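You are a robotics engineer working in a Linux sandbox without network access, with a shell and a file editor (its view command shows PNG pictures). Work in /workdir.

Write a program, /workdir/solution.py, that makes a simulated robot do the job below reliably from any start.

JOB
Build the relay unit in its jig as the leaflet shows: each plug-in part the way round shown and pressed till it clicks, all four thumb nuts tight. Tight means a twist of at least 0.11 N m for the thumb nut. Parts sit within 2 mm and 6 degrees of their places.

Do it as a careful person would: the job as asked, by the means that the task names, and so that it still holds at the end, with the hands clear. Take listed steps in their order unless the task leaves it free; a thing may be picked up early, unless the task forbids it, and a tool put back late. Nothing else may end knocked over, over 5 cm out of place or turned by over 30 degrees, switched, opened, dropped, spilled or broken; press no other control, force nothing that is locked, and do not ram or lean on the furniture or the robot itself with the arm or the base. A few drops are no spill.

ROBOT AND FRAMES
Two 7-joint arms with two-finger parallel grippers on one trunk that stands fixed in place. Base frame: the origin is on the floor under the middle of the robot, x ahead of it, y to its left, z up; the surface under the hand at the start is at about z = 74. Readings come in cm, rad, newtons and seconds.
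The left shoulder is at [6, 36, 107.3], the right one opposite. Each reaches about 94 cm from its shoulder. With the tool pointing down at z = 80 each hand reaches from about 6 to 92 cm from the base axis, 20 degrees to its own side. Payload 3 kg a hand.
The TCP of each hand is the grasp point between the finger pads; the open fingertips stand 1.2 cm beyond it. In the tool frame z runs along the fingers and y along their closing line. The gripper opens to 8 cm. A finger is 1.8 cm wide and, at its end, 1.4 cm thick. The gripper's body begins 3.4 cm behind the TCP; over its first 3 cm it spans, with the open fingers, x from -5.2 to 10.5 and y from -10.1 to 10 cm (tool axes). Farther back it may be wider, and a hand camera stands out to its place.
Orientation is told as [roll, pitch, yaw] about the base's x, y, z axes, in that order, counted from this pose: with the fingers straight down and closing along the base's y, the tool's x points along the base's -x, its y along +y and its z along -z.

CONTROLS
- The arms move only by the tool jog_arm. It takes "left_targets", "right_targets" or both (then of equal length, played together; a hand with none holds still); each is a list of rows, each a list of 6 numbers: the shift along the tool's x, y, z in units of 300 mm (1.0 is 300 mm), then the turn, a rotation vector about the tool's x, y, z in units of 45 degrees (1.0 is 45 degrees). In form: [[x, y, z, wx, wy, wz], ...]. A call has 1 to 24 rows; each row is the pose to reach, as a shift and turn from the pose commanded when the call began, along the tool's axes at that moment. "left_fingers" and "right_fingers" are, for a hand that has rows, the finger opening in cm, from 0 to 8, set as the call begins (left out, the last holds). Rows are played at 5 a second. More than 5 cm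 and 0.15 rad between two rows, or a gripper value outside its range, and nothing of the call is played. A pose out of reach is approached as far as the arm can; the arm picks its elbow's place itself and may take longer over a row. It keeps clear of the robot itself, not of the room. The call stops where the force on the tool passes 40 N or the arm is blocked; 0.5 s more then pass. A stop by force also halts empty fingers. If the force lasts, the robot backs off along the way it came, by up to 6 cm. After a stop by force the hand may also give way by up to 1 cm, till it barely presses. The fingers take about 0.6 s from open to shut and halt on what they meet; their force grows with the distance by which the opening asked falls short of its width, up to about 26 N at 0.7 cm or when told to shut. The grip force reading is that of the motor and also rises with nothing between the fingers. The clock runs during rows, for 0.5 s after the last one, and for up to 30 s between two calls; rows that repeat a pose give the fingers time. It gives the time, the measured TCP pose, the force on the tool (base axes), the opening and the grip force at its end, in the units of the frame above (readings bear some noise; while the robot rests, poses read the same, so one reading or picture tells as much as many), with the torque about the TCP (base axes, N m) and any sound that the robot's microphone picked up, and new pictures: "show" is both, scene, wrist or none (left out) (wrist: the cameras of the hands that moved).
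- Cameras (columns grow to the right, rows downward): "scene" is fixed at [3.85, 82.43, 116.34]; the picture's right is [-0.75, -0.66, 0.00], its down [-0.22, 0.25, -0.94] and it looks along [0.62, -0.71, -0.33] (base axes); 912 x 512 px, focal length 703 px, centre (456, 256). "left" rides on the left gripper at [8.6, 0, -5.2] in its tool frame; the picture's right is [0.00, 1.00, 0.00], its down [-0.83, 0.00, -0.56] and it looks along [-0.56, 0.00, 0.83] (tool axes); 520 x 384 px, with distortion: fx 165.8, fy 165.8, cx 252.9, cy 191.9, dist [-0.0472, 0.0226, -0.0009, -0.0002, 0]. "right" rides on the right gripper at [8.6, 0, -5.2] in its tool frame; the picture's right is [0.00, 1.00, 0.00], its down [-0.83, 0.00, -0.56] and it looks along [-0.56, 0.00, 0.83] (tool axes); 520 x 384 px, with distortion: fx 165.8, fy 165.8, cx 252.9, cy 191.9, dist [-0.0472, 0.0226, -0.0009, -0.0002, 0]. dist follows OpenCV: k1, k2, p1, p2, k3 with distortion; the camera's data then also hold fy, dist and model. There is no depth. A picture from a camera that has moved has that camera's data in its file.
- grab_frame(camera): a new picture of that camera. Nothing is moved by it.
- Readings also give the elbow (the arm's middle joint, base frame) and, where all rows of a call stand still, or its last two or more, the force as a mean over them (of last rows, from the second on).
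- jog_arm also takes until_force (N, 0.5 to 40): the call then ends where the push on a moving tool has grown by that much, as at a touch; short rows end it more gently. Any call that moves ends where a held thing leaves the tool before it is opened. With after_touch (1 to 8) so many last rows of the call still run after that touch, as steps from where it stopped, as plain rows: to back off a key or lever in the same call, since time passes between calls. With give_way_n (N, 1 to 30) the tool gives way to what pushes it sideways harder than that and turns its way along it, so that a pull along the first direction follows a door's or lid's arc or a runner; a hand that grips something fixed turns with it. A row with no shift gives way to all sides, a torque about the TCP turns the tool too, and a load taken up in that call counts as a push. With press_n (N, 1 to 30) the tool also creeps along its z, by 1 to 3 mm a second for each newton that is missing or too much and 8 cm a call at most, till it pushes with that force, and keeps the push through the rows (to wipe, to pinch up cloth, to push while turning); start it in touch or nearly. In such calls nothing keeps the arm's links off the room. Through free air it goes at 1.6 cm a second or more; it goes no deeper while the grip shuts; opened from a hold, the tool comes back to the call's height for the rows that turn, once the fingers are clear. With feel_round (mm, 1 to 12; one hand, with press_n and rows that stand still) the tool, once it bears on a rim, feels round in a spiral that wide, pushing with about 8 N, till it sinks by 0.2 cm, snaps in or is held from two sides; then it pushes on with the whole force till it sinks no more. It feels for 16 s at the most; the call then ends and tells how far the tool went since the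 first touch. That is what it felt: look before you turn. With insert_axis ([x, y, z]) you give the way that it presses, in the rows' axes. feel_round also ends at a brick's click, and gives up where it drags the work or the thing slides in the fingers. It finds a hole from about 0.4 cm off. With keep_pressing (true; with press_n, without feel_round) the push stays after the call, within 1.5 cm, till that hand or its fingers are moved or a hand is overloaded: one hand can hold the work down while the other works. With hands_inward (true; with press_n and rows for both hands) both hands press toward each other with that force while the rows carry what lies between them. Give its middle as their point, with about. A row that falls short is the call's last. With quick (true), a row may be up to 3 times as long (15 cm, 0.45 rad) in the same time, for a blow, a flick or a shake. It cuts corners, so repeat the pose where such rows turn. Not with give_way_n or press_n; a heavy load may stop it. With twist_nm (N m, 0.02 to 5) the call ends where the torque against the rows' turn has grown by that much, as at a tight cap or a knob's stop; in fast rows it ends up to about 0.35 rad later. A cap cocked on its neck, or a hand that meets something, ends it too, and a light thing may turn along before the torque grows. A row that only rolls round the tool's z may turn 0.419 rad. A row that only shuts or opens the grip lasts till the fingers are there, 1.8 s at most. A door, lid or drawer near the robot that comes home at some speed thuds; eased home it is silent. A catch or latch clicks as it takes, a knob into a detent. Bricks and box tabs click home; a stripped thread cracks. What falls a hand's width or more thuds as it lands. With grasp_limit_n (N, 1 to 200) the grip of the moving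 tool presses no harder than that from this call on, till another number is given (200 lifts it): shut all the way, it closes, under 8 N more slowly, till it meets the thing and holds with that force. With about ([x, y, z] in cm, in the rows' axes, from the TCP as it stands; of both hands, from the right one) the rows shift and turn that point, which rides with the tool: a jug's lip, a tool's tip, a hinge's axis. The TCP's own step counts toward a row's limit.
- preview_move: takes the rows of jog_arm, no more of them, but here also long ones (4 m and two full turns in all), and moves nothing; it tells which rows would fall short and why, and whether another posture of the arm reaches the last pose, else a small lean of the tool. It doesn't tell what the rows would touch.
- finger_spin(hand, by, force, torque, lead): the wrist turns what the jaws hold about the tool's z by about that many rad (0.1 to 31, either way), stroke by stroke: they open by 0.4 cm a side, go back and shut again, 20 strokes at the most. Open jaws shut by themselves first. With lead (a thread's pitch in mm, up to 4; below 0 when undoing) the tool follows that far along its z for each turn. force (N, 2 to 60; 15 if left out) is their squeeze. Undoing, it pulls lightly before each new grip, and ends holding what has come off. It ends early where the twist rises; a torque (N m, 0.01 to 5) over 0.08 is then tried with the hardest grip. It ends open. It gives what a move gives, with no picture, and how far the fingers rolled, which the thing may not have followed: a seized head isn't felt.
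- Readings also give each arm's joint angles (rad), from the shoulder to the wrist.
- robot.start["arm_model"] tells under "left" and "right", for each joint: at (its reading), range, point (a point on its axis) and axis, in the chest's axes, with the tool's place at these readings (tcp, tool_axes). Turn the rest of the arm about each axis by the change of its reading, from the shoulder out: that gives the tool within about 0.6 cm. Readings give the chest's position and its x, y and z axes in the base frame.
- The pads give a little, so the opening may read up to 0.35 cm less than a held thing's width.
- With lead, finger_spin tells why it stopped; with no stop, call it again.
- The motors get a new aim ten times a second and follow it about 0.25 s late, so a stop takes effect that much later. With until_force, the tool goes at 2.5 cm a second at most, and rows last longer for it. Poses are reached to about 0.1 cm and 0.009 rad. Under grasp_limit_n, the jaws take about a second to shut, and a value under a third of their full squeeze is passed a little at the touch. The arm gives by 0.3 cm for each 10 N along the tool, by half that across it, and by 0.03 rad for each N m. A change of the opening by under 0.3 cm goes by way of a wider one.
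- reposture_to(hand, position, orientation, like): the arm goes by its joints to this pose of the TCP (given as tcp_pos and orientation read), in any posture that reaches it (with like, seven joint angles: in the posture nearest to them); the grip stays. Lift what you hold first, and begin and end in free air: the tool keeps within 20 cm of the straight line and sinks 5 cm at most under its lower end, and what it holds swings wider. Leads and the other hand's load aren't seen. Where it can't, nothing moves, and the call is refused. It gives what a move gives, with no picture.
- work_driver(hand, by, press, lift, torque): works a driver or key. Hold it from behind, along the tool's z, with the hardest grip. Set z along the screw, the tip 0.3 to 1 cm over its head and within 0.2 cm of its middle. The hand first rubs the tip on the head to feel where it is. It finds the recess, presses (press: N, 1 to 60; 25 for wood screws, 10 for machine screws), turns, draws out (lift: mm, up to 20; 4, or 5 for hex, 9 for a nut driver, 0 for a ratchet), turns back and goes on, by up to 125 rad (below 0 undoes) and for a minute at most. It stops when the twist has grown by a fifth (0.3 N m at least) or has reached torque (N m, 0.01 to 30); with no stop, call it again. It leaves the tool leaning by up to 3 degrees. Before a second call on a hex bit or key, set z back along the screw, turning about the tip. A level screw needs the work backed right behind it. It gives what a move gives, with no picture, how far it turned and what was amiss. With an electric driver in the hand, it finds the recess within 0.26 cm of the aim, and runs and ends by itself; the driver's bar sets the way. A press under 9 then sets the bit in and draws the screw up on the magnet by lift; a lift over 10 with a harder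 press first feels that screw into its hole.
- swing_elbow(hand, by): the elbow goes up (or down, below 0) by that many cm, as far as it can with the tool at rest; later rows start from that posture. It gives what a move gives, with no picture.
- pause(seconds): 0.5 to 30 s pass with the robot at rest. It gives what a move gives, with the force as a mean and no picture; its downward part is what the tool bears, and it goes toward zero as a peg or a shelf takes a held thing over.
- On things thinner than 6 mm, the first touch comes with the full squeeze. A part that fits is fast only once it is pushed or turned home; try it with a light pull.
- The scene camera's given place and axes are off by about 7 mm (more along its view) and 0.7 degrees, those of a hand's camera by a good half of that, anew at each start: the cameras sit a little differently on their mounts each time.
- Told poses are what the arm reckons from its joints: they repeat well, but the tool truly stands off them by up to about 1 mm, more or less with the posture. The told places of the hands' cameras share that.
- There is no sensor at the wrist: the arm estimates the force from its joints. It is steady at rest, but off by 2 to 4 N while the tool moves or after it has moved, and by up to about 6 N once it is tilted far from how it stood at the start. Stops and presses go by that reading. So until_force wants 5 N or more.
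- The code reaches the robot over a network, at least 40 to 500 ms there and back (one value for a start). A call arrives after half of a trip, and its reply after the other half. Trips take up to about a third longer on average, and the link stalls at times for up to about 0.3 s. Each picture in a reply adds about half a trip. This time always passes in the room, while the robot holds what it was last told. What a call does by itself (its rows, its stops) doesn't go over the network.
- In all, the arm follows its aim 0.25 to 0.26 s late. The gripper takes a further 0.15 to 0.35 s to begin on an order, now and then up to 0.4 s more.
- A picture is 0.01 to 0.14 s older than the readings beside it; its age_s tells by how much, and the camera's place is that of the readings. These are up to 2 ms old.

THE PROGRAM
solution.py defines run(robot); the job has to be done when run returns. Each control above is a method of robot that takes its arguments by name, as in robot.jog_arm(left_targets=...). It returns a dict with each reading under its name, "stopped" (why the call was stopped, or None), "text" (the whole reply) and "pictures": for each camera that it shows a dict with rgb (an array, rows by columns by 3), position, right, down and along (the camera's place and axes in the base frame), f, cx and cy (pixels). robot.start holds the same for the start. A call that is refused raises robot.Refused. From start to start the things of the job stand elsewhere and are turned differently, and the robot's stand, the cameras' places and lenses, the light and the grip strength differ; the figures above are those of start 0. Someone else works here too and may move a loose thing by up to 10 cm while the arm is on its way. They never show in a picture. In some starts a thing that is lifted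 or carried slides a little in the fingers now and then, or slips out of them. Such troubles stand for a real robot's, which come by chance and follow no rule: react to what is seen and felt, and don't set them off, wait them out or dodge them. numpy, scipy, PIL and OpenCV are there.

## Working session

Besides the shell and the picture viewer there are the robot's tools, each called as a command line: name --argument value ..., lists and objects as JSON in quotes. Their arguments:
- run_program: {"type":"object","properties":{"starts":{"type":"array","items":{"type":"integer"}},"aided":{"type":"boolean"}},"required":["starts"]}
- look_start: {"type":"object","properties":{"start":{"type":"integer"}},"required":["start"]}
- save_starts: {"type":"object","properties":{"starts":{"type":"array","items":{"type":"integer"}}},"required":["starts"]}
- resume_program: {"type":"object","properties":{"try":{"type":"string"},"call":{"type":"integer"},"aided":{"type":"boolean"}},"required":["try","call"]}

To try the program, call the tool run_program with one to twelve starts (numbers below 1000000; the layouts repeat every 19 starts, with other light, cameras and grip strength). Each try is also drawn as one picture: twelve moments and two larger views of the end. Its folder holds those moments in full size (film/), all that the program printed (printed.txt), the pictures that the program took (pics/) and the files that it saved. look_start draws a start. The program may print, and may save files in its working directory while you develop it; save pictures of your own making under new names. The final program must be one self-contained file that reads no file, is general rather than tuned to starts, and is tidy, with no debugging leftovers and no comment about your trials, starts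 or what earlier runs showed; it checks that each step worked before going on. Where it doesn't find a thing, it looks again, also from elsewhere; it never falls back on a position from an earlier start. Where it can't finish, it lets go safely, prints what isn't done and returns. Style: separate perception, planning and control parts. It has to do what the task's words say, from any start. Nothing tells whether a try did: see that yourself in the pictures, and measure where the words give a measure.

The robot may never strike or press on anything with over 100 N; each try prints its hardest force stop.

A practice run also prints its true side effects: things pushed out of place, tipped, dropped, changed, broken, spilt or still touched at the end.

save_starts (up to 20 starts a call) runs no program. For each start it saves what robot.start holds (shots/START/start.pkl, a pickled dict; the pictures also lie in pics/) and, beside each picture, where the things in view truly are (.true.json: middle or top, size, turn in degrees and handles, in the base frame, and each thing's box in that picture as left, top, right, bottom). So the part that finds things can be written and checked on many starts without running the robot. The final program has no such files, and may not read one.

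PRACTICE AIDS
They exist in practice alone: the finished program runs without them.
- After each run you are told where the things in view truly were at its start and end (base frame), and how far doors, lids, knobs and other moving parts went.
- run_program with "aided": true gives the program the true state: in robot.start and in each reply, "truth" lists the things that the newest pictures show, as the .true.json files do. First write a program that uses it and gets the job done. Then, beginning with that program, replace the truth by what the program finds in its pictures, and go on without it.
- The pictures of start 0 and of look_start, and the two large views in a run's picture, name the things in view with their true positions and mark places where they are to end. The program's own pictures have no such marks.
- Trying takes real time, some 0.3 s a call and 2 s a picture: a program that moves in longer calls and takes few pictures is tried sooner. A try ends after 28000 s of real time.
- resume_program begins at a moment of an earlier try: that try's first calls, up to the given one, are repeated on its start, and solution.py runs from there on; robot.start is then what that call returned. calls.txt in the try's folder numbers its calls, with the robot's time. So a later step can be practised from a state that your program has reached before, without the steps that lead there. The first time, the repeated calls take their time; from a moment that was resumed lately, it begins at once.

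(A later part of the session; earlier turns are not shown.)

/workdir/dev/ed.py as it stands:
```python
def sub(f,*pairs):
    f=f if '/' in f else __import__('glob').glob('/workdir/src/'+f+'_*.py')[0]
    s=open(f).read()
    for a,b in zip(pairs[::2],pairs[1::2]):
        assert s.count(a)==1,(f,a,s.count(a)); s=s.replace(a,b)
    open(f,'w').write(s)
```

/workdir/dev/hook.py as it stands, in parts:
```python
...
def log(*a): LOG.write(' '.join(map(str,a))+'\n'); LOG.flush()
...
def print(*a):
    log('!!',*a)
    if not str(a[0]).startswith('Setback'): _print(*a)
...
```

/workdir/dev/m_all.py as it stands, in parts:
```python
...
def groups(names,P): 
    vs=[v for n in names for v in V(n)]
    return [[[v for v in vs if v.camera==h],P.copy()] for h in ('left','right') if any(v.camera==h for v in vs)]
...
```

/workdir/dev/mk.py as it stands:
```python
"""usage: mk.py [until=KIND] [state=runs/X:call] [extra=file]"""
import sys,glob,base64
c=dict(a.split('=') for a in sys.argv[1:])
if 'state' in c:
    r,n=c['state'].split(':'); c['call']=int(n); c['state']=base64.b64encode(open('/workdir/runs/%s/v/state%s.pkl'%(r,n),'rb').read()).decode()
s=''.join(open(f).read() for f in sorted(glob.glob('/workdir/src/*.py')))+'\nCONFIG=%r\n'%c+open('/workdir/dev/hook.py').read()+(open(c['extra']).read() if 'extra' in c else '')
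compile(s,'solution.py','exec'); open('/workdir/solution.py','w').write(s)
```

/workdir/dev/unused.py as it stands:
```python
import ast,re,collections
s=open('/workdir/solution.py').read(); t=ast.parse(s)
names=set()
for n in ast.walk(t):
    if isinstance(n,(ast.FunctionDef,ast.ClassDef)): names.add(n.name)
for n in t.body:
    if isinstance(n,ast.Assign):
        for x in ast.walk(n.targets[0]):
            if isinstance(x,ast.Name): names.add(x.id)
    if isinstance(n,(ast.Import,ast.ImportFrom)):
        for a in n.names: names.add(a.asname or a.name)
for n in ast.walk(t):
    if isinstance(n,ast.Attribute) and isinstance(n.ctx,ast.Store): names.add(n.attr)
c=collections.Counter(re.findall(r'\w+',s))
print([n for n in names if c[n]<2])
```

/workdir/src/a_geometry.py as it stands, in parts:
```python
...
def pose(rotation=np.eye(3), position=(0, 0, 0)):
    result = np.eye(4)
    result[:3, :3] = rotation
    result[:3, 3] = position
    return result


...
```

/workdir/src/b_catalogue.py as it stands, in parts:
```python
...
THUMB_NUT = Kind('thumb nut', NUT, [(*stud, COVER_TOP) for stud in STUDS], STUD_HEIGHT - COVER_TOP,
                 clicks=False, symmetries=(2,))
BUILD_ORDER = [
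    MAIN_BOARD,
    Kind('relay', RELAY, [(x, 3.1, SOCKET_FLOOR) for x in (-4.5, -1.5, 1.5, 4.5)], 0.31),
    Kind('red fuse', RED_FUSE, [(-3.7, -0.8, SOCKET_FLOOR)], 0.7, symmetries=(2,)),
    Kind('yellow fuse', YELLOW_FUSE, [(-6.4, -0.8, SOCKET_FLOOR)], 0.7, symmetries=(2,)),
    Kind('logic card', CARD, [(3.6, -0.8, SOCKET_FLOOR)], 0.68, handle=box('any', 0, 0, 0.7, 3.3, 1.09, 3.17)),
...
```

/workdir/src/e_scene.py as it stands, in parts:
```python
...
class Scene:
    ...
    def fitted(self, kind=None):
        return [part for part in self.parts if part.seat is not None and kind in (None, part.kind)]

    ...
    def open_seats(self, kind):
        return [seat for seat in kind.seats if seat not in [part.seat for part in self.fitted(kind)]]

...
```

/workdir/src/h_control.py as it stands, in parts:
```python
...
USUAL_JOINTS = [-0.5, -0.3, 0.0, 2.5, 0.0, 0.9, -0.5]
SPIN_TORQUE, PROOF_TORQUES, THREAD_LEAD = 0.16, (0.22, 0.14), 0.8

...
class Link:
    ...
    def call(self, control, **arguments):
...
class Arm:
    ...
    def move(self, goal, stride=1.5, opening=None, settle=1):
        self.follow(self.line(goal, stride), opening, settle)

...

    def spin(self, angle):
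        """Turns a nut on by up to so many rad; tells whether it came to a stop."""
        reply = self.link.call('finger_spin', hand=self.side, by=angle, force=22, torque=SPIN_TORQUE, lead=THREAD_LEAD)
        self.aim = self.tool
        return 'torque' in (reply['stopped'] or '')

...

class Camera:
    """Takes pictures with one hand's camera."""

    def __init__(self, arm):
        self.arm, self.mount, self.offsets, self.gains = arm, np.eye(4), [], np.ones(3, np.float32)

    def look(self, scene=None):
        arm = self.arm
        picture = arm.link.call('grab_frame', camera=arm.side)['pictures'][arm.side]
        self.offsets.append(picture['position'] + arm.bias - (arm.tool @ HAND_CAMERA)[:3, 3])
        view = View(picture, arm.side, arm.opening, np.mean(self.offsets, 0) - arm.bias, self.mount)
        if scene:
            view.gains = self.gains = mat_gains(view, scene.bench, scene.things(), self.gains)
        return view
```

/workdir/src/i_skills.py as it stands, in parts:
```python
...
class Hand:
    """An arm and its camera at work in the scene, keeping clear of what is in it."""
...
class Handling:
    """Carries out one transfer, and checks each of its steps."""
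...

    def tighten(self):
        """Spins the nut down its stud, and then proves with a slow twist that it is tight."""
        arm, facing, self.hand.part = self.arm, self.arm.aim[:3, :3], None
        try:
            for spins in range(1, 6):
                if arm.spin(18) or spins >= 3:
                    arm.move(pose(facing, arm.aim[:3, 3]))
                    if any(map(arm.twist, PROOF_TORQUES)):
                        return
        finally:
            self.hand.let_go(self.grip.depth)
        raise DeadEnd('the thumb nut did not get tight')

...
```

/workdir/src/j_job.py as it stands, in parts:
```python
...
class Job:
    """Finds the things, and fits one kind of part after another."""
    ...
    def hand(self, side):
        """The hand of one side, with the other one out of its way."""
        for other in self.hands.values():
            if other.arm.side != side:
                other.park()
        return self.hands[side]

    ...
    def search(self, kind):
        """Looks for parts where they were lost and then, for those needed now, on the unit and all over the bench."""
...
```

resume_program --try "028_start44" --call 488

```text
start 44: the program ran to its end; ended at 1264 s after 17 calls; force stops 0; side effects: none; picture: runs/035_start44/film.png
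truly, at the start (base frame, cm): main board middle [79.7, 28.2, 76.4], turned 168.0 degrees; long spacer middle [54.8, -25.6, 76.5], turned -161.0 degrees; long spacer middle [73.8, -41.6, 76.0], turned 128.0 degrees; long spacer middle [73.0, 1.1, 76.0], turned 48.0 degrees; long spacer middle [50.6, -23.2, 76.5], turned -127.0 degrees; guard cover middle [67.1, -26.8, 76.0], turned -96.0 degrees; plug-in relay middle [45.5, 7.7, 75.5], turned -114.0 degrees; plug-in relay middle [72.8, 7.7, 75.5], turned -152.0 degrees; plug-in relay middle [55.9, 36.7, 74.6], turned 71.0 degrees; plug-in relay middle [64.8, 41.0, 75.5], turned 172.0 degrees; red fuse middle [40.5, 31.7, 75.3], turned 103.0 degrees; yellow fuse middle [30.5, 11.7, 75.3], turned 29.0 degrees; logic card middle [55.8, 22.6, 76.2], turned -90.0 degrees; power converter middle [33.3, 5.0, 75.3], turned 15.0 degrees; terminal plug middle [59.9, 19.6, 75.7], turned 14.0 degrees; terminal plug middle [39.3, -11.9, 75.2], turned -30.0 degrees
truly, at the end (base frame, cm): main board middle [60.3, -0.9, 77.5], turned -90.0 degrees; long spacer middle [64.9, -8.0, 78.2], turned -110.0 degrees; long spacer middle [64.9, 6.2, 78.2], turned -139.0 degrees; long spacer middle [55.7, -8.7, 78.2], turned 20.0 degrees; long spacer middle [55.6, 6.8, 78.2], turned -113.0 degrees; guard cover middle [60.2, -1.0, 81.2], turned -90.0 degrees; plug-in relay middle [63.4, -5.4, 78.0], turned -90.0 degrees; plug-in relay middle [63.4, 3.6, 78.0], turned -90.0 degrees; plug-in relay middle [63.4, -2.4, 78.0], turned -90.0 degrees; plug-in relay middle [63.4, 0.6, 78.0], turned -90.0 degrees; red fuse middle [59.5, 2.8, 77.8], turned 90.0 degrees; yellow fuse middle [59.5, 5.5, 77.8], turned 89.0 degrees; logic card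 middle [59.5, -4.5, 78.2], turned -90.0 degrees; power converter middle [59.5, -7.4, 77.8], turned -90.0 degrees; terminal plug middle [55.9, -4.1, 77.7], turned -91.0 degrees; terminal plug middle [55.9, 2.3, 77.7], turned -89.0 degrees
```

```bash
cd /workdir && cp backup/solution_final1.py solution.py; cut -c1-220 $(ls -d runs/* | tail -1)/log.txt
```

```text
1.4 0.01 the twist at the wrist rose to the torque asked for 0.017 980.4 -0.454 0.12 []
1.4 0.02 the twist at the wrist rose to the torque asked for 0.367 994.3 -0.801 0.08 []
3 0.03 None 3.002 1052.0 0.412 0.1 []
3 0.05 the twist at the wrist rose to the torque asked for 0.209 1064.4 0.04 0.18 []
3 0.08 the twist at the wrist rose to the torque asked for 0.035 1076.4 -0.12 0.15 []
3 0.11 the twist at the wrist rose to the torque asked for 0.035 1088.4 -0.239 0.16 []
3 0.11 the twist at the wrist rose to the torque asked for 0.0 1100.4 -0.233 0.26 []
3 0.16 the twist at the wrist rose to the torque asked for 0.017 1112.3 -0.271 0.32 []
3 0.16 the twist at the wrist rose to the torque asked for 0.017 1124.1 -0.309 0.21 []
3 0.2 the twist at the wrist rose to the torque asked for 0.017 1136.4 -0.387 0.07 []
3 0.2 the twist at the wrist rose to the torque asked for 0.035 1148.3 -0.45 0.33 []
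3 0.25 the twist at the wrist rose to the torque asked for 0.017 1160.2 -0.53 0.08 []
3 0.3 None 3.002 1186.2 -0.382 0.22 []
3 0.4 None 3.002 1204.5 -1.288 0.23 []
3 0.6 None 3.002 1229.5 -1.147 0.18 []
3 0.16 the twist at the wrist rose to the torque asked for 0.855 1251.9 0.991 0.25 []
3 0.16 the twist at the wrist rose to the torque asked for 0.017 1264.3 0.976 0.11 []
```

```bash
cd /workdir && python3 - <<'EOF'
import glob,re,numpy as np
out={}
for d in sorted(glob.glob('runs/0[12]*')):
    try: L=open(d+'/log.txt').read().splitlines()
    except: continue
    f=[float(m.group(2)) for l in L for m in [re.search(r" w ([0-9.]+) ([0-9.]+)",l)] if m and ' r ' in l[:30] and 1.7<float(m.group(1))<2.0 and float(m.group(2))>10]
    sp=[(re.search(r"'force': (\d+), 'torque': ([0-9.]+)",l).groups(),'rose' in l,l.split()[-1]) for l in L if re.search(r"finger . 0 \{'by'",l)]
    if f and sp: out[d[5:]]=(round(np.median(f),1),sp[0][0],sum(s[1] for s in sp),len(sp))
for k,v in sorted(out.items(),key=lambda kv:kv[1][0]): print(k,v,end='; ')
EOF
```

```text
018_start16 (np.float64(22.0), ('15', '0.16'), 0, 4); 018_start20 (np.float64(23.9), ('15', '0.16'), 0, 4); 014_start4 (np.float64(24.0), ('15', '0.16'), 4, 12); 018_start27 (np.float64(24.0), ('15', '0.16'), 0, 3); 018_start28 (np.float64(24.0), ('15', '0.16'), 0, 4); 019_start29 (np.float64(25.1), ('15', '0.16'), 0, 4); 014_start2 (np.float64(25.2), ('15', '0.16'), 3, 117); 020_start39 (np.float64(25.8), ('15', '0.16'), 7, 21); 014_start0 (np.float64(26.0), ('15', '0.16'), 4, 12); 028_start37 (np.float64(26.0), ('22', '0.16'), 5, 13); 018_start23 (np.float64(26.9), ('15', '0.16'), 0, 4); 020_start42 (np.float64(27.0), ('15', '0.16'), 7, 21); 019_start32 (np.float64(29.1), ('15', '0.16'), 0, 4); 015_start13 (np.float64(29.9),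 ('15', '0.16'), 0, 4); 015_start11 (np.float64(30.0), ('15', '0.16'), 0, 4); 015_start3 (np.float64(30.0), ('15', '0.16'), 0, 4); 016_start14 (np.float64(31.1), ('15', '0.16'), 0, 4); 028_start43 (np.float64(32.0), ('22', '0.16'), 4, 12); 015_start15 (np.float64(32.9), ('15', '0.16'), 0, 4); 028_start35 (np.float64(32.9), ('22', '0.16'), 4, 12); 019_start33 (np.float64(34.0), ('15', '0.16'), 0, 4); 028_start40 (np.float64(34.0), ('22', '0.16'), 4, 12); 019_start25 (np.float64(34.9), ('15', '0.16'), 0, 4); 015_start8 (np.float64(35.0), ('15', '0.16'), 0, 4); 019_start30 (np.float64(35.0), ('15', '0.16'), 0, 4); 020_start47 (np.float64(35.0), ('15', '0.16'), 7, 21); 028_start34 (np.float64(35.0), ('22', '0.16'), 6, 14); 015_start5 (np.float64(36.0), ('15', '0.16'), 0, 4); 016_start12 (np.float64(36.0), ('15', '0.16'), 0, 4); 018_start22 (np.float64(36.0), ('15', '0.16'), 0, 4); 020_start38 (np.float64(36.0), ('15', '0.16'), 6, 21); 020_start46 (np.float64(36.0), ('15', '0.16'), 7, 21); 015_start9 (np.float64(37.0), ('15', '0.16'), 0, 4); 028_start36 (np.float64(37.0), ('22', '0.16'), 4, 12); 015_start1 (np.float64(37.8), ('15', '0.16'), 0, 4); 028_start41 (np.float64(40.9), ('22', '0.16'), 4, 12); 020_start51 (np.float64(41.0), ('15', '0.16'), 6, 21); 028_start44 (np.float64(42.1), ('22', '0.16'), 6, 14); 018_start19 (np.float64(42.8), ('15', '0.16'), 0, 4); 014_start17 (np.float64(44.0), ('15', '0.16'), 4, 12); 019_start21 (np.float64(44.2), ('15', '0.16'), 0, 4); 020_start31 (np.float64(45.0), ('15', '0.16'), 7, 21); 
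```

```bash
cd /workdir && grep finger_spin runs/018_start16/calls.txt; grep -cE "left the tool|out of the fingers" runs/018_start16/log.txt; grep -E "finger . 0" runs/018_start16/log.txt | cut -c1-150; cat > dev/x_nut3.py <<'EOF'
import numpy as np
def run(robot):
    f=open('log.txt','w')
    def spin(by,t,force=22):
        r=robot.finger_spin(hand='right',by=by,force=force,torque=t,lead=.8)
        print(by,t,force,bool(r['stopped']) and r['stopped'][-30:],r.get('fingers rolled'),r['time_s'],r['right_orientation'][2],r['right_tcp_pos'][2],[l for l in r['text'].splitlines() if 'heard' in l],file=f,flush=True)
        return r['stopped']
    for k in range(4):
        if spin(18,.12): break
    for t in (.11,.12,.13,.14,.15,.16,.18,.2,.25,.12,.12,.12,.14,.14,.16,.16): spin(.5,t)
    for t in (.12,.12,.14,.16,.18): spin(.5,t,60)
EOF
cp dev/x_nut3.py solution.py
```

```text
737 1209.4 s finger_spin
757 1257.1 s finger_spin
813 1350.0 s finger_spin
943 1580.5 s finger_spin
2
   #737 t1209 finger r 0 {'by': 4, 'force': 15, 'torque': 0.16, 'lead': 0.8} [64.99, -18.15, 82.48] F [2.6, -2.1, 0.4] Mz 0.11 w 3.14 0.1   3.997
   #757 t1257 finger r 0 {'by': 4, 'force': 15, 'torque': 0.16, 'lead': 0.8} [55.68, -3.25, 82.52] F [2.1, -0.4, 0.0] Mz 0.19 w 2.91 0.0   3.997
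   #813 t1350 finger r 0 {'by': 4, 'force': 15, 'torque': 0.16, 'lead': 0.8} [55.58, -18.87, 82.41] F [2.4, -1.2, 0.4] Mz 0.22 w 2.91 0.0   3.997
   #943 t1580 finger l 0 {'by': 4, 'force': 15, 'torque': 0.16, 'lead': 0.8} [65.02, -3.92, 82.43] F [-0.9, 1.6, 0.0] Mz 0.17 w 2.91 0.0   3.997
```

```bash
cd /workdir && python3 - <<'EOF'
import sys; sys.path.insert(0,'dev')
from ed import sub
s=open('src/h_control.py').read()
a=s.index("    def spin(self, angle):"); b=s.index("class Camera:")
s=s[:a]+'''    def spin(self, angle, torque):
        """Turns a nut on by up to so many rad, and rolls the open hand back; tells whether it met the torque."""
        facing = self.aim[:3, :3]
        reply = self.link.call('finger_spin', hand=self.side, by=angle, force=22, torque=torque, lead=THREAD_LEAD)
        self.aim = self.tool
        self.move(pose(facing, self.aim[:3, 3]))
        return 'torque' in (reply['stopped'] or '')


'''+s[b:]
open('src/h_control.py','w').write(s)
sub('h',"SPIN_TORQUE, PROOF_TORQUES, THREAD_LEAD = 0.16, (0.22, 0.14), 0.8","TIGHT_TORQUE, FIRM_TORQUE, THREAD_LEAD = 0.13, 0.2, 0.8")
s=open('src/i_skills.py').read()
a=s.index("    def tighten(self):"); b=s.index("        finally:\n            self.hand.let_go")
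s=s[:a]+'''    def tighten(self):
        """Spins the nut down till it is tight, and firms it up; a grip too weak for that checks it once more."""
        arm, self.hand.part = self.arm, None
        try:
            for _ in range(5):
                if arm.spin(18, TIGHT_TORQUE) and (arm.spin(0.6, FIRM_TORQUE) or arm.spin(1.0, TIGHT_TORQUE)):
                    return
'''+s[b:]
open('src/i_skills.py','w').write(s)
EOF
grep -n "spin\|twist\|def log\|^def \|CONFIG" dev/hook.py | cut -c1-160 | head -40
```

```text
6:def log(*a): LOG.write(' '.join(map(str,a))+'\n'); LOG.flush()
8:def print(*a):
12:def deg(s): return np.r_[s[:3],np.degrees(s[3:])].round(2)
13:def wrap(owner,name,after=None,before=None):
23:def _call(r,pre,link,control,**k):
25:    if time.time()-T00>float(CONFIG.get('cap',2400)): raise Cap()
33:def scene_state(sc): return sc and (sc.jig,sc.leaflet,[(p.kind.name,p.pose,p.seat) for p in sc.parts],[(k.name,p) for k,p in sc.lost])
34:def _look(v,pre,cam,scene=None):
38:def _adv(job,kind):
42:def _plan(t,t0,sc,R,parts):
45:def _rec(s,pre,views,kind,spot,anchor,others,hints=()):
51:def _seated(r,pre,sc,views,part,e=None,within=None):
58:if CONFIG.get('drop'):
61:        p=hand.part; STATE['drop']=p and (not p.kind.is_plate or CONFIG.get('plates')) and getattr(p.kind,'drops',0)<(1+(len(p.kind.seats)>2)+(p.kind is THUM
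74:if CONFIG.get('nospin'):
75:    def _spin(arm,angle):
76:        arm.link.call('finger_spin',hand=arm.side,by=4,force=15,torque=NUT_TORQUE,lead=THREAD_LEAD); arm.aim=arm.tool; return True
77:    Arm.spin=_spin; _cs=Handling.check_seated
80:def run(robot):
82:        if CONFIG.get('until'): 
85:                while job.next_kind() and names.index(job.next_kind().name)<=names.index(CONFIG['until']): job.fit_one_more()
88:        if CONFIG.get('state'):
90:                (j,l,P,L),cams=pickle.loads(base64.b64decode(CONFIG['state'])); K={k.name:k for k in BUILD_ORDER}
91:                sc=job.scene=Scene(j); sc.leaflet=l; sc.parts=[Part(K[n],p,s) for n,p,s in P]; sc.lost=[(K[q[0]],q[1] if len(q)==2 else q[1][:3,3]) for q in 
```

```bash
cd /workdir && sed -i 's/def _spin(arm,angle):/def _spin(arm,angle,torque):/; s/by=4,force=15,torque=NUT_TORQUE/by=min(4,angle),force=15,torque=torque/' dev/hook.py && cat > dev/x_nut4.py <<'EOF'
Job.next_kind=lambda self: None if len(self.scene.fitted(THUMB_NUT))>=3 else next((k for k in BUILD_ORDER if not k.clicks and self.scene.open_seats(k)),None)
_lg=Hand.let_go; _tt=Handling.tighten
def _tight(self):
    if not self.scene.fitted(THUMB_NUT):
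        def lg(hand,depth=1.5):
            Hand.let_go=_lg; log('RAMP')
            for t in (.13,.13,.14,.15,.16,.18,.2,.23,.26,.3):
                if not hand.arm.spin(.6,t) and t>.135: break
            _lg(hand,depth)
        Hand.let_go=lg
    _tt(self)
Handling.tighten=_tight
EOF
python3 dev/mk.py extra=dev/x_nut4.py cap=3000
```

```text
(no output)
```

run_program --starts '[16,20,53,21]' --aided true

```text
start 16: the program ran to its end; ended at 1035 s after 324 calls; force stops 0; side effects: none; picture: runs/036_start16/film.png
truly, at the start (base frame, cm): main board middle [79.4, 17.3, 76.5], turned -67.0 degrees; long spacer middle [64.6, -56.6, 76.0], turned 38.0 degrees; long spacer middle [44.9, -14.3, 76.0], turned -118.0 degrees; long spacer middle [60.2, -49.0, 76.0], turned 175.0 degrees; long spacer middle [50.1, -24.4, 76.0], turned 91.0 degrees; guard cover middle [68.6, -44.1, 75.9], turned 90.0 degrees; plug-in relay middle [47.7, 14.9, 76.0], turned 48.0 degrees; plug-in relay middle [72.9, -1.1, 75.5], turned -30.0 degrees; plug-in relay middle [48.0, 8.0, 76.0], turned -41.0 degrees; plug-in relay middle [38.4, -16.7, 75.5], turned -68.0 degrees; red fuse middle [60.3, 2.4, 75.6], turned -3.0 degrees; yellow fuse middle [66.3, 32.9, 75.3], turned -81.0 degrees; logic card middle [55.8, 12.6, 76.2], turned -90.0 degrees; power converter middle [46.1, -2.6, 75.3], turned -126.0 degrees; terminal plug middle [39.3, -7.0, 75.2], turned 16.0 degrees; terminal plug middle [33.0, 16.6, 75.2], turned 129.0 degrees
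truly, at the end (base frame, cm): main board middle [60.4, -11.0, 77.5], turned -90.0 degrees; long spacer middle [64.9, -3.9, 78.2], turned 52.0 degrees; long spacer middle [55.7, -18.8, 78.2], turned -130.0 degrees; long spacer middle [64.8, -18.1, 78.2], turned 106.0 degrees; long spacer middle [55.7, -3.1, 78.2], turned 62.0 degrees; guard cover middle [60.3, -11.0, 81.2], turned -90.0 degrees; plug-in relay middle [47.7, 14.9, 76.0], turned 48.0 degrees; plug-in relay middle [72.9, -1.1, 75.5], turned -30.0 degrees; plug-in relay middle [48.0, 8.0, 76.0], turned -41.0 degrees; plug-in relay middle [38.4, -16.7, 75.5], turned -68.0 degrees; red fuse middle [60.3, 2.4, 75.6], turned -3.0 degrees; yellow fuse middle [66.3, 32.9, 75.3], turned -81.0 degrees; logic card middle [55.8, 12.6, 76.2], turned -90.0 degrees; power converter middle [46.1, -2.6, 75.3], turned -126.0 degrees; terminal plug middle [39.3, -7.0, 75.2], turned 16.0 degrees; terminal plug middle [33.0, 16.6, 75.2], turned 129.0 degrees
The relay unit is built.

start 20: the program ran to its end; ended at 1079 s after 309 calls; force stops 0; side effects: none; picture: runs/036_start20/film.png
truly, at the start (base frame, cm): main board middle [73.8, 15.0, 76.5], turned -90.0 degrees; long spacer middle [74.0, 0.9, 76.0], turned -76.0 degrees; long spacer middle [56.1, 2.4, 76.0], turned 71.0 degrees; long spacer middle [33.7, -25.4, 76.0], turned -97.0 degrees; long spacer middle [70.9, -19.2, 76.0], turned -19.0 degrees; guard cover middle [68.0, -41.4, 76.0], turned 90.0 degrees; plug-in relay middle [40.3, -8.8, 75.5], turned 138.0 degrees; plug-in relay middle [49.2, -5.2, 75.5], turned -10.0 degrees; plug-in relay middle [36.4, 22.4, 75.5], turned 52.0 degrees; plug-in relay middle [72.5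, -8.6, 75.5], turned -124.0 degrees; red fuse middle [32.6, 17.3, 75.3], turned 150.0 degrees; yellow fuse middle [70.3, 26.9, 75.3], turned -80.0 degrees; logic card middle [55.8, 12.6, 76.2], turned -90.0 degrees; power converter middle [89.4, 6.9, 75.3], turned -38.0 degrees; terminal plug middle [40.6, 18.3, 75.2], turned 82.0 degrees; terminal plug middle [63.2, 30.6, 75.2], turned -13.0 degrees
truly, at the end (base frame, cm): main board middle [60.3, -11.0, 77.5], turned -90.0 degrees; long spacer middle [55.7, -18.8, 78.2], turned -118.0 degrees; long spacer middle [55.7, -3.2, 78.2], turned 37.0 degrees; long spacer middle [64.8, -18.1, 78.2], turned -68.0 degrees; long spacer middle [64.9, -3.8, 78.2], turned -22.0 degrees; guard cover middle [60.3, -11.0, 81.2], turned -90.0 degrees; plug-in relay middle [40.3, -8.8, 75.5], turned 138.0 degrees; plug-in relay middle [49.2, -5.2, 75.5], turned -10.0 degrees; plug-in relay middle [36.4, 22.4, 75.5], turned 52.0 degrees; plug-in relay middle [72.5, -8.6, 75.5], turned -124.0 degrees; red fuse middle [32.6, 17.3, 75.3], turned 150.0 degrees; yellow fuse middle [70.3, 26.9, 75.3], turned -80.0 degrees; logic card middle [55.8, 12.6, 76.2], turned -90.0 degrees; terminal plug middle [40.6, 18.3, 75.2], turned 82.0 degrees; terminal plug middle [63.2, 30.6, 75.2], turned -13.0 degrees; thumb nut middle [64.9, -3.9, 81.1], turned -134.0 degrees
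The relay unit is built.

start 53: the program ran to its end; ended at 1381 s after 434 calls; force stops 0; side effects: none; picture: runs/036_start53/film.png
truly, at the start (base frame, cm): main board middle [80.4, 20.2, 76.4], turned -118.0 degrees; long spacer middle [41.4, -23.8, 76.0], turned -155.0 degrees; long spacer middle [70.9, -18.9, 76.0], turned -50.0 degrees; long spacer middle [33.7, -30.3, 76.0], turned -85.0 degrees; long spacer middle [45.2, -26.7, 76.0], turned -19.0 degrees; guard cover middle [65.8, -45.4, 75.6], turned -117.0 degrees; plug-in relay middle [58.1, 8.5, 74.6], turned 119.0 degrees; plug-in relay middle [64.5, 38.4, 75.5], turned -75.0 degrees; plug-in relay middle [75.8, 34.2, 75.5], turned 36.0 degrees; plug-in relay middle [33.0, 9.2, 75.5], turned -107.0 degrees; red fuse middle [73.2, -2.9, 75.3], turned 101.0 degrees; yellow fuse middle [47.0, -5.1, 75.3], turned 38.0 degrees; logic card middle [55.8, 17.6, 76.2], turned -90.0 degrees; power converter middle [50.2, 19.5, 75.8], turned -70.0 degrees; terminal plug middle [40.2, 1.3, 75.2], turned -119.0 degrees; terminal plug middle [38.8, -9.5, 75.2], turned 67.0 degrees
truly, at the end (base frame, cm): main board middle [60.3, -6.1, 77.5], turned -90.0 degrees; long spacer middle [55.7, 1.8, 78.2], turned -4.0 degrees; long spacer middle [64.9, 1.1, 78.2], turned -34.0 degrees; long spacer middle [55.7, -13.8, 78.2], turned -63.0 degrees; long spacer middle [64.8, -13.1, 78.2], turned -46.0 degrees; guard cover middle [60.3, -6.0, 81.2], turned -90.0 degrees; plug-in relay middle [58.1, 8.5, 74.6], turned 119.0 degrees; plug-in relay middle [64.5, 38.4, 75.5], turned -75.0 degrees; plug-in relay middle [75.8, 34.2, 75.5], turned 36.0 degrees; plug-in relay middle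 [33.0, 9.2, 75.5], turned -107.0 degrees; red fuse middle [73.2, -2.9, 75.3], turned 101.0 degrees; yellow fuse middle [47.0, -5.1, 75.3], turned 38.0 degrees; logic card middle [55.8, 17.6, 76.2], turned -90.0 degrees; power converter middle [50.2, 19.5, 75.8], turned -70.0 degrees; terminal plug middle [40.2, 1.3, 75.2], turned -119.0 degrees; terminal plug middle [38.8, -9.5, 75.2], turned 67.0 degrees
The relay unit is built.

start 21: the program ran to its end; ended at 1191 s after 295 calls; force stops 0; side effects: none; picture: runs/036_start21/film.png
truly, at the start (base frame, cm): main board middle [69.5, 29.0, 75.5], turned -22.0 degrees; long spacer middle [56.2, -25.1, 76.0], turned 25.0 degrees; long spacer middle [37.2, -36.2, 76.0], turned 109.0 degrees; long spacer middle [77.1, -45.8, 76.0], turned -37.0 degrees; long spacer middle [41.9, -48.6, 76.0], turned 166.0 degrees; guard cover middle [66.4, -35.3, 76.0], turned -90.0 degrees; plug-in relay middle [36.7, 7.7, 75.5], turned -175.0 degrees; plug-in relay middle [42.6, 0.5, 75.5], turned -179.0 degrees; plug-in relay middle [71.1, -8.8, 75.5], turned 76.0 degrees; plug-in relay middle [81.3, 15.1, 75.5], turned 33.0 degrees; red fuse middle [35.4, 13.1, 75.3], turned -86.0 degrees; yellow fuse middle [51.6, -12.8, 75.3], turned 7.0 degrees; logic card middle [55.8, 12.6, 76.2], turned -90.0 degrees; power converter middle [42.0, -6.0, 75.3], turned 162.0 degrees; terminal plug middle [51.1, -2.6, 75.3], turned -152.0 degrees; terminal plug middle [37.2, 29.1, 75.2], turned -159.0 degrees
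truly, at the end (base frame, cm): main board middle [60.3, -11.0, 77.5], turned -90.0 degrees; long spacer middle [65.0, -18.1, 78.2], turned -37.0 degrees; long spacer middle [55.7, -18.8, 78.2], turned 27.0 degrees; long spacer middle [55.7, -3.2, 78.2], turned 148.0 degrees; guard cover middle [60.3, -11.0, 81.2], turned -90.0 degrees; plug-in relay middle [36.7, 7.7, 75.5], turned -175.0 degrees; plug-in relay middle [42.6, 0.5, 75.5], turned -179.0 degrees; plug-in relay middle [71.1, -8.8, 75.5], turned 76.0 degrees; plug-in relay middle [81.3, 15.1, 75.5], turned 33.0 degrees; red fuse middle [35.4, 13.1, 75.3], turned -86.0 degrees; yellow fuse middle [51.6, -12.8, 75.3], turned 7.0 degrees; logic card middle [55.8, 12.6, 76.2], turned -90.0 degrees; power converter middle [42.0, -6.0, 75.3], turned 162.0 degrees; terminal plug middle [51.1, -2.6, 75.3], turned -152.0 degrees; terminal plug middle [37.2, 29.1, 75.2], turned -159.0 degrees; thumb nut middle [31.7, -31.1, 74.6], turned 180.0 degrees
The relay unit is built.
```

```bash
cd /workdir && cp backup/solution_final1.py solution.py; cat > dev/nuts.py <<'EOF'
import sys,re,glob
for d in sorted(glob.glob(f'runs/{sys.argv[1]}*')):
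    print('--',d); cur=[]; tot=0; f=0
    for l in open(d+'/log.txt'):
        m=re.search(r"until_force.* w [0-9.]+ ([0-9.]+)",l); f=m.group(1) if m else f
        if 'nut on' in l:
            if cur: print('  ',' '.join(cur))
            cur=[f'on {f}N' if 'True' in l else 'NOT']; tot=0
        if 'RAMP' in l or 'crack' in l: cur.append(l.strip()[-20:])
        m=re.search(r"finger (\w) 0 \{'by': ([0-9.]+).*'torque': ([0-9.]+).*\] F.* (-?[0-9.]+)\s*$",l)
        if m:
            tot+=float(m.group(4)); e='!' if 'rose' in l else ''
            if m.group(2)!='18': cur.append(f"[{m.group(3)[1:]} {float(m.group(4)):.2f}{e}]")
            elif e or tot>36: cur.append(f"S{tot:.1f}{e}")
    print('  ',' '.join(cur))
EOF
python3 dev/nuts.py 036
```

```text
-- runs/036_start16
   on 21.4N S38.0! [.2 0.33!] RAMP [.13 0.02!] [.13 0.00!] [.14 0.02!] [.15 0.02!] [.16 0.00!] [.18 0.59]
   on 22.1N S37.5! [.2 0.33!]
   on 22.4N S37.4! [.2 0.31!]
-- runs/036_start20
   on 24.0N S38.0! [.2 0.04!] RAMP [.13 0.17!] [.13 0.17!] [.14 0.17!] [.15 0.17!] [.16 0.17!] [.18 0.17!] [.2 0.17!] [.23 0.31!] [.26 0.33!] [.3 0.59]
   on 24.4N S37.8! [.2 0.33!]
   on 23.5N S38.1! [.2 0.47!]
-- runs/036_start21
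   on 44.4N S38.0! [.2 0.04!] RAMP [.13 0.17!] [.13 0.17!] [.14 0.17!] [.15 0.17!] [.16 0.17!] [.18 0.31!] [.2 0.31!] [.23 0.59]
   on 43.3N S38.1! [.2 0.17!]
   on 44.0N S38.1! [.2 0.59] [.13 0.04!]
-- runs/036_start53
   on 38.4N S37.7! [.2 0.31!] RAMP [.13 0.38!] [.13 0.02!] [.14 0.33!] [.15 0.33!] [.16 0.33!] [.18 0.59]
   on 39.3N S37.5! [.2 0.17!]
   on 38.7N S37.5! [.2 0.31!]
```

```bash
cd /workdir && python3 - <<'EOF'
import sys; sys.path.insert(0,'dev')
from ed import sub
sub('h',"TIGHT_TORQUE, FIRM_TORQUE, THREAD_LEAD = 0.13, 0.2, 0.8","TIGHT_TORQUE, MOST_TORQUE, THREAD_LEAD = 0.15, 0.32, 0.8",
"    def spin(self, angle, torque):","    def spin(self, angle, torque, force=22):",
"by=angle, force=22, torque=torque","by=angle, force=force, torque=torque")
sub('i','''        """Spins the nut down till it is tight, and firms it up; a grip too weak for that checks it once more."""''',
'''        """Spins the nut down its stud, firms it up as the felt twist is rough, and checks that it is tight."""''',
"""            for _ in range(5):
                if arm.spin(18, TIGHT_TORQUE) and (arm.spin(0.6, FIRM_TORQUE) or arm.spin(1.0, TIGHT_TORQUE)):
                    return
""","""            for _ in range(5):
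                if arm.spin(18, TIGHT_TORQUE):
                    arm.spin(0.7, MOST_TORQUE, force=35)
                    if arm.spin(1.0, TIGHT_TORQUE):
                        return
""")
EOF
sed -i 's/def _spin(arm,angle,torque):/def _spin(arm,angle,torque,force=0):/' dev/hook.py
cat src/c_views.py | head -130
```

```text
# =============================================================================================
# Perception
# =============================================================================================

MAT_COLOUR = np.array([101.0, 119.0, 133.0])
HUES = {'orange': (24, 10, 0.33), 'red': (0, 12, 0.35), 'yellow': (48, 10, 0.38),
        'brass': (52, 19, 0.25), 'green': (133, 24, 0.22), 'purple': (264, 22, 0.25),
        'blue': (216, 11, 0.48)}
COLOURS = [*HUES, 'black', 'dark', 'white', 'grey', 'hole', 'mark', 'motley', 'any']
BLACK, DARK = COLOURS.index('black'), COLOURS.index('dark')


def ramp(values, zero, one):
    return np.clip((values - zero) / (one - zero), 0, 1)


def likeness(rgb):
    """How much each balanced pixel looks like each of COLOURS, from 0 to 1."""
    hue, saturation, value = np.moveaxis(cv2.cvtColor(rgb, cv2.COLOR_RGB2HSV), 2, 0)
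    chroma = saturation * value
    layers = [ramp(abs(wrapped(hue - centre)), 1.5 * width, 0.8 * width)
              * ramp(saturation, least - 0.08, least + 0.08) * ramp(chroma, 7, 16)
              for centre, width, least in HUES.values()]
    neutral, dull = ramp(saturation, 0.19, 0.1), ramp(chroma, 24, 13)
    layers += [dull * ramp(value, 68, 42), dull * ramp(value, 95, 70), neutral * ramp(value, 62, 105),
               ramp(saturation, 0.3, 0.15) * ramp(value, 25, 50), *[np.full_like(value, 0.45)] * 4]
    return np.stack(layers, 2)


@functools.lru_cache(None)
def colour_codes(shape):
    """The index in COLOURS for each solid of a shape, and last that for a miss."""
    return np.array([COLOURS.index(colour) for colour in [*shape.colours, 'any']])


class View:
    """A picture from a hand's camera, with its lens, its place and the hand that is in the way."""

    def __init__(self, picture, side, opening, offset=np.zeros(3), mount=np.eye(4)):
        axes = np.c_[picture['right'], picture['down'], picture['along']]
        self.told = pose(Rotation.from_matrix(axes).as_matrix(), picture['position'] - offset)
        self.pose, self.tool = self.told @ mount, self.told @ inverse(HAND_CAMERA)
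        self.side, self.opening = side, opening
        self.focal = np.array([picture['f'], picture['fy']])
        self.centre = np.array([picture['cx'], picture['cy']]) - 0.5
        self.distortion = np.array(picture['dist'], float)
        self.raw = np.asarray(picture['rgb'], np.uint8)
        self.size = np.array(self.raw.shape[1::-1])
        self.gains = np.ones(3, np.float32)

    @property
    def eye(self):
        return self.pose[:3, 3]

    def move_by(self, offset):
        self.pose, self.tool = shift(*offset) @ self.pose, shift(*offset) @ self.tool

    @property
    def blockers(self):
        return [(PALM, self.tool), (fingers(round(self.opening, 1)), self.tool)]

    def likeness(self):
        return np.float16(likeness(cv2.GaussianBlur(self.raw * self.gains, (0, 0), 0.5)))

    def project(self, points):
        local = (points - self.eye) @ self.pose[:3, :3]
        depth = np.maximum(local[..., 2], 0.2 * length(local))
        x, y = local[..., 0] / depth, local[..., 1] / depth
        k1, k2, p1, p2, k3 = self.distortion
        square = x * x + y * y
        radial = 1 + square * (k1 + square * (k2 + square * k3))
        bent = [x * radial + 2 * p1 * x * y + p2 * (square + 2 * x * x),
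                y * radial + 2 * p2 * x * y + p1 * (square + 2 * y * y)]
        return np.stack(bent, -1) * self.focal + self.centre

    def rays(self, pixels):
        bent = ((np.asarray(pixels, float) - self.centre) / self.focal).reshape(-1, 1, 2)
        flat = cv2.undistortPointsIter(bent, np.eye(3), self.distortion, None, None,
                                       (cv2.TERM_CRITERIA_COUNT, 20, 0)).reshape(-1, 2)
        return unit(np.c_[flat, np.ones(len(flat))]) @ self.pose[:3, :3].T

    def contains(self, pixels, margin=3):
        return ((pixels > margin) & (pixels < self.size - 1 - margin)).all(-1)

    def sample(self, pixels):
        """Balanced colours at a 2-d array of pixel places."""
        return cv2.remap(self.raw, pixels.astype(np.float32), None, cv2.INTER_LINEAR,
                         borderMode=cv2.BORDER_REPLICATE).astype(np.float32) * self.gains

    def trace(self, rays, others=()):
        """How far each ray gets before the hand or another thing stops it, and that one's colour."""
        ranges, codes = np.full(len(rays), np.inf), np.full(len(rays), COLOURS.index('any'))
        for shape, place in [*self.blockers, *others]:
            towards = carry(place, shape.middle) - self.eye
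            beside = towards @ towards - shape.radius ** 2
            near = np.flatnonzero(rays @ towards > (np.sqrt(beside) if beside > 0 else -np.inf))
            if len(near):
                reach, solids = shape.cast(carry(inverse(place), self.eye), rays[near] @ place[:3, :3])
                first = reach < ranges[near]
                ranges[near[first]], codes[near[first]] = reach[first], colour_codes(shape)[solids[first]]
        return ranges, codes

    def sees(self, points, others=(), margin=3):
        """Which of the points are in the picture and not hidden."""
        seen, towards = self.contains(self.project(points), margin), points - self.eye
        seen[seen] = self.trace(unit(towards[seen]), others)[0] > length(towards[seen]) - 0.1
        return seen


@dataclass
class EdgeMatches:
    """Points of a shape's edges, and how far (pixels) from each the picture shows an edge."""
    points: np.ndarray
    slopes: np.ndarray
    offsets: np.ndarray
    weights: np.ndarray
    solids: np.ndarray
    is_outline: np.ndarray


def visible_edges(view, shape, place, others):
    """Edge points in sight: place, pixel, normal in the picture, solid, colours to either side."""
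    eye = carry(inverse(place), view.eye)
    local, tangents, solids = shape.edges(eye)
    points = carry(place, local)
    pixels = view.project(points)
    along = view.project(carry(place, local + 0.01 * tangents)) - pixels
```

```bash
cd /workdir && python3 - <<'EOF'
import sys; sys.path.insert(0,'dev')
from ed import sub
sub('i','''"""Spins the nut down its stud, firms it up as the felt twist is rough, and checks that it is tight."""''',
'''"""Spins the nut down its stud, turns it on a little for a margin, and checks that it is tight."""''')
EOF
cat src/*.py > solution.py; awk 'length>120{print FILENAME": "FNR}' src/*.py; python3 dev/unused.py; cp solution.py backup/solution_final2.py; cp -r src backup/src_final2; df -h /workdir | tail -1
```

```text
['__post_init__']
/dev/vda        252G   12G   70G  15% /
```

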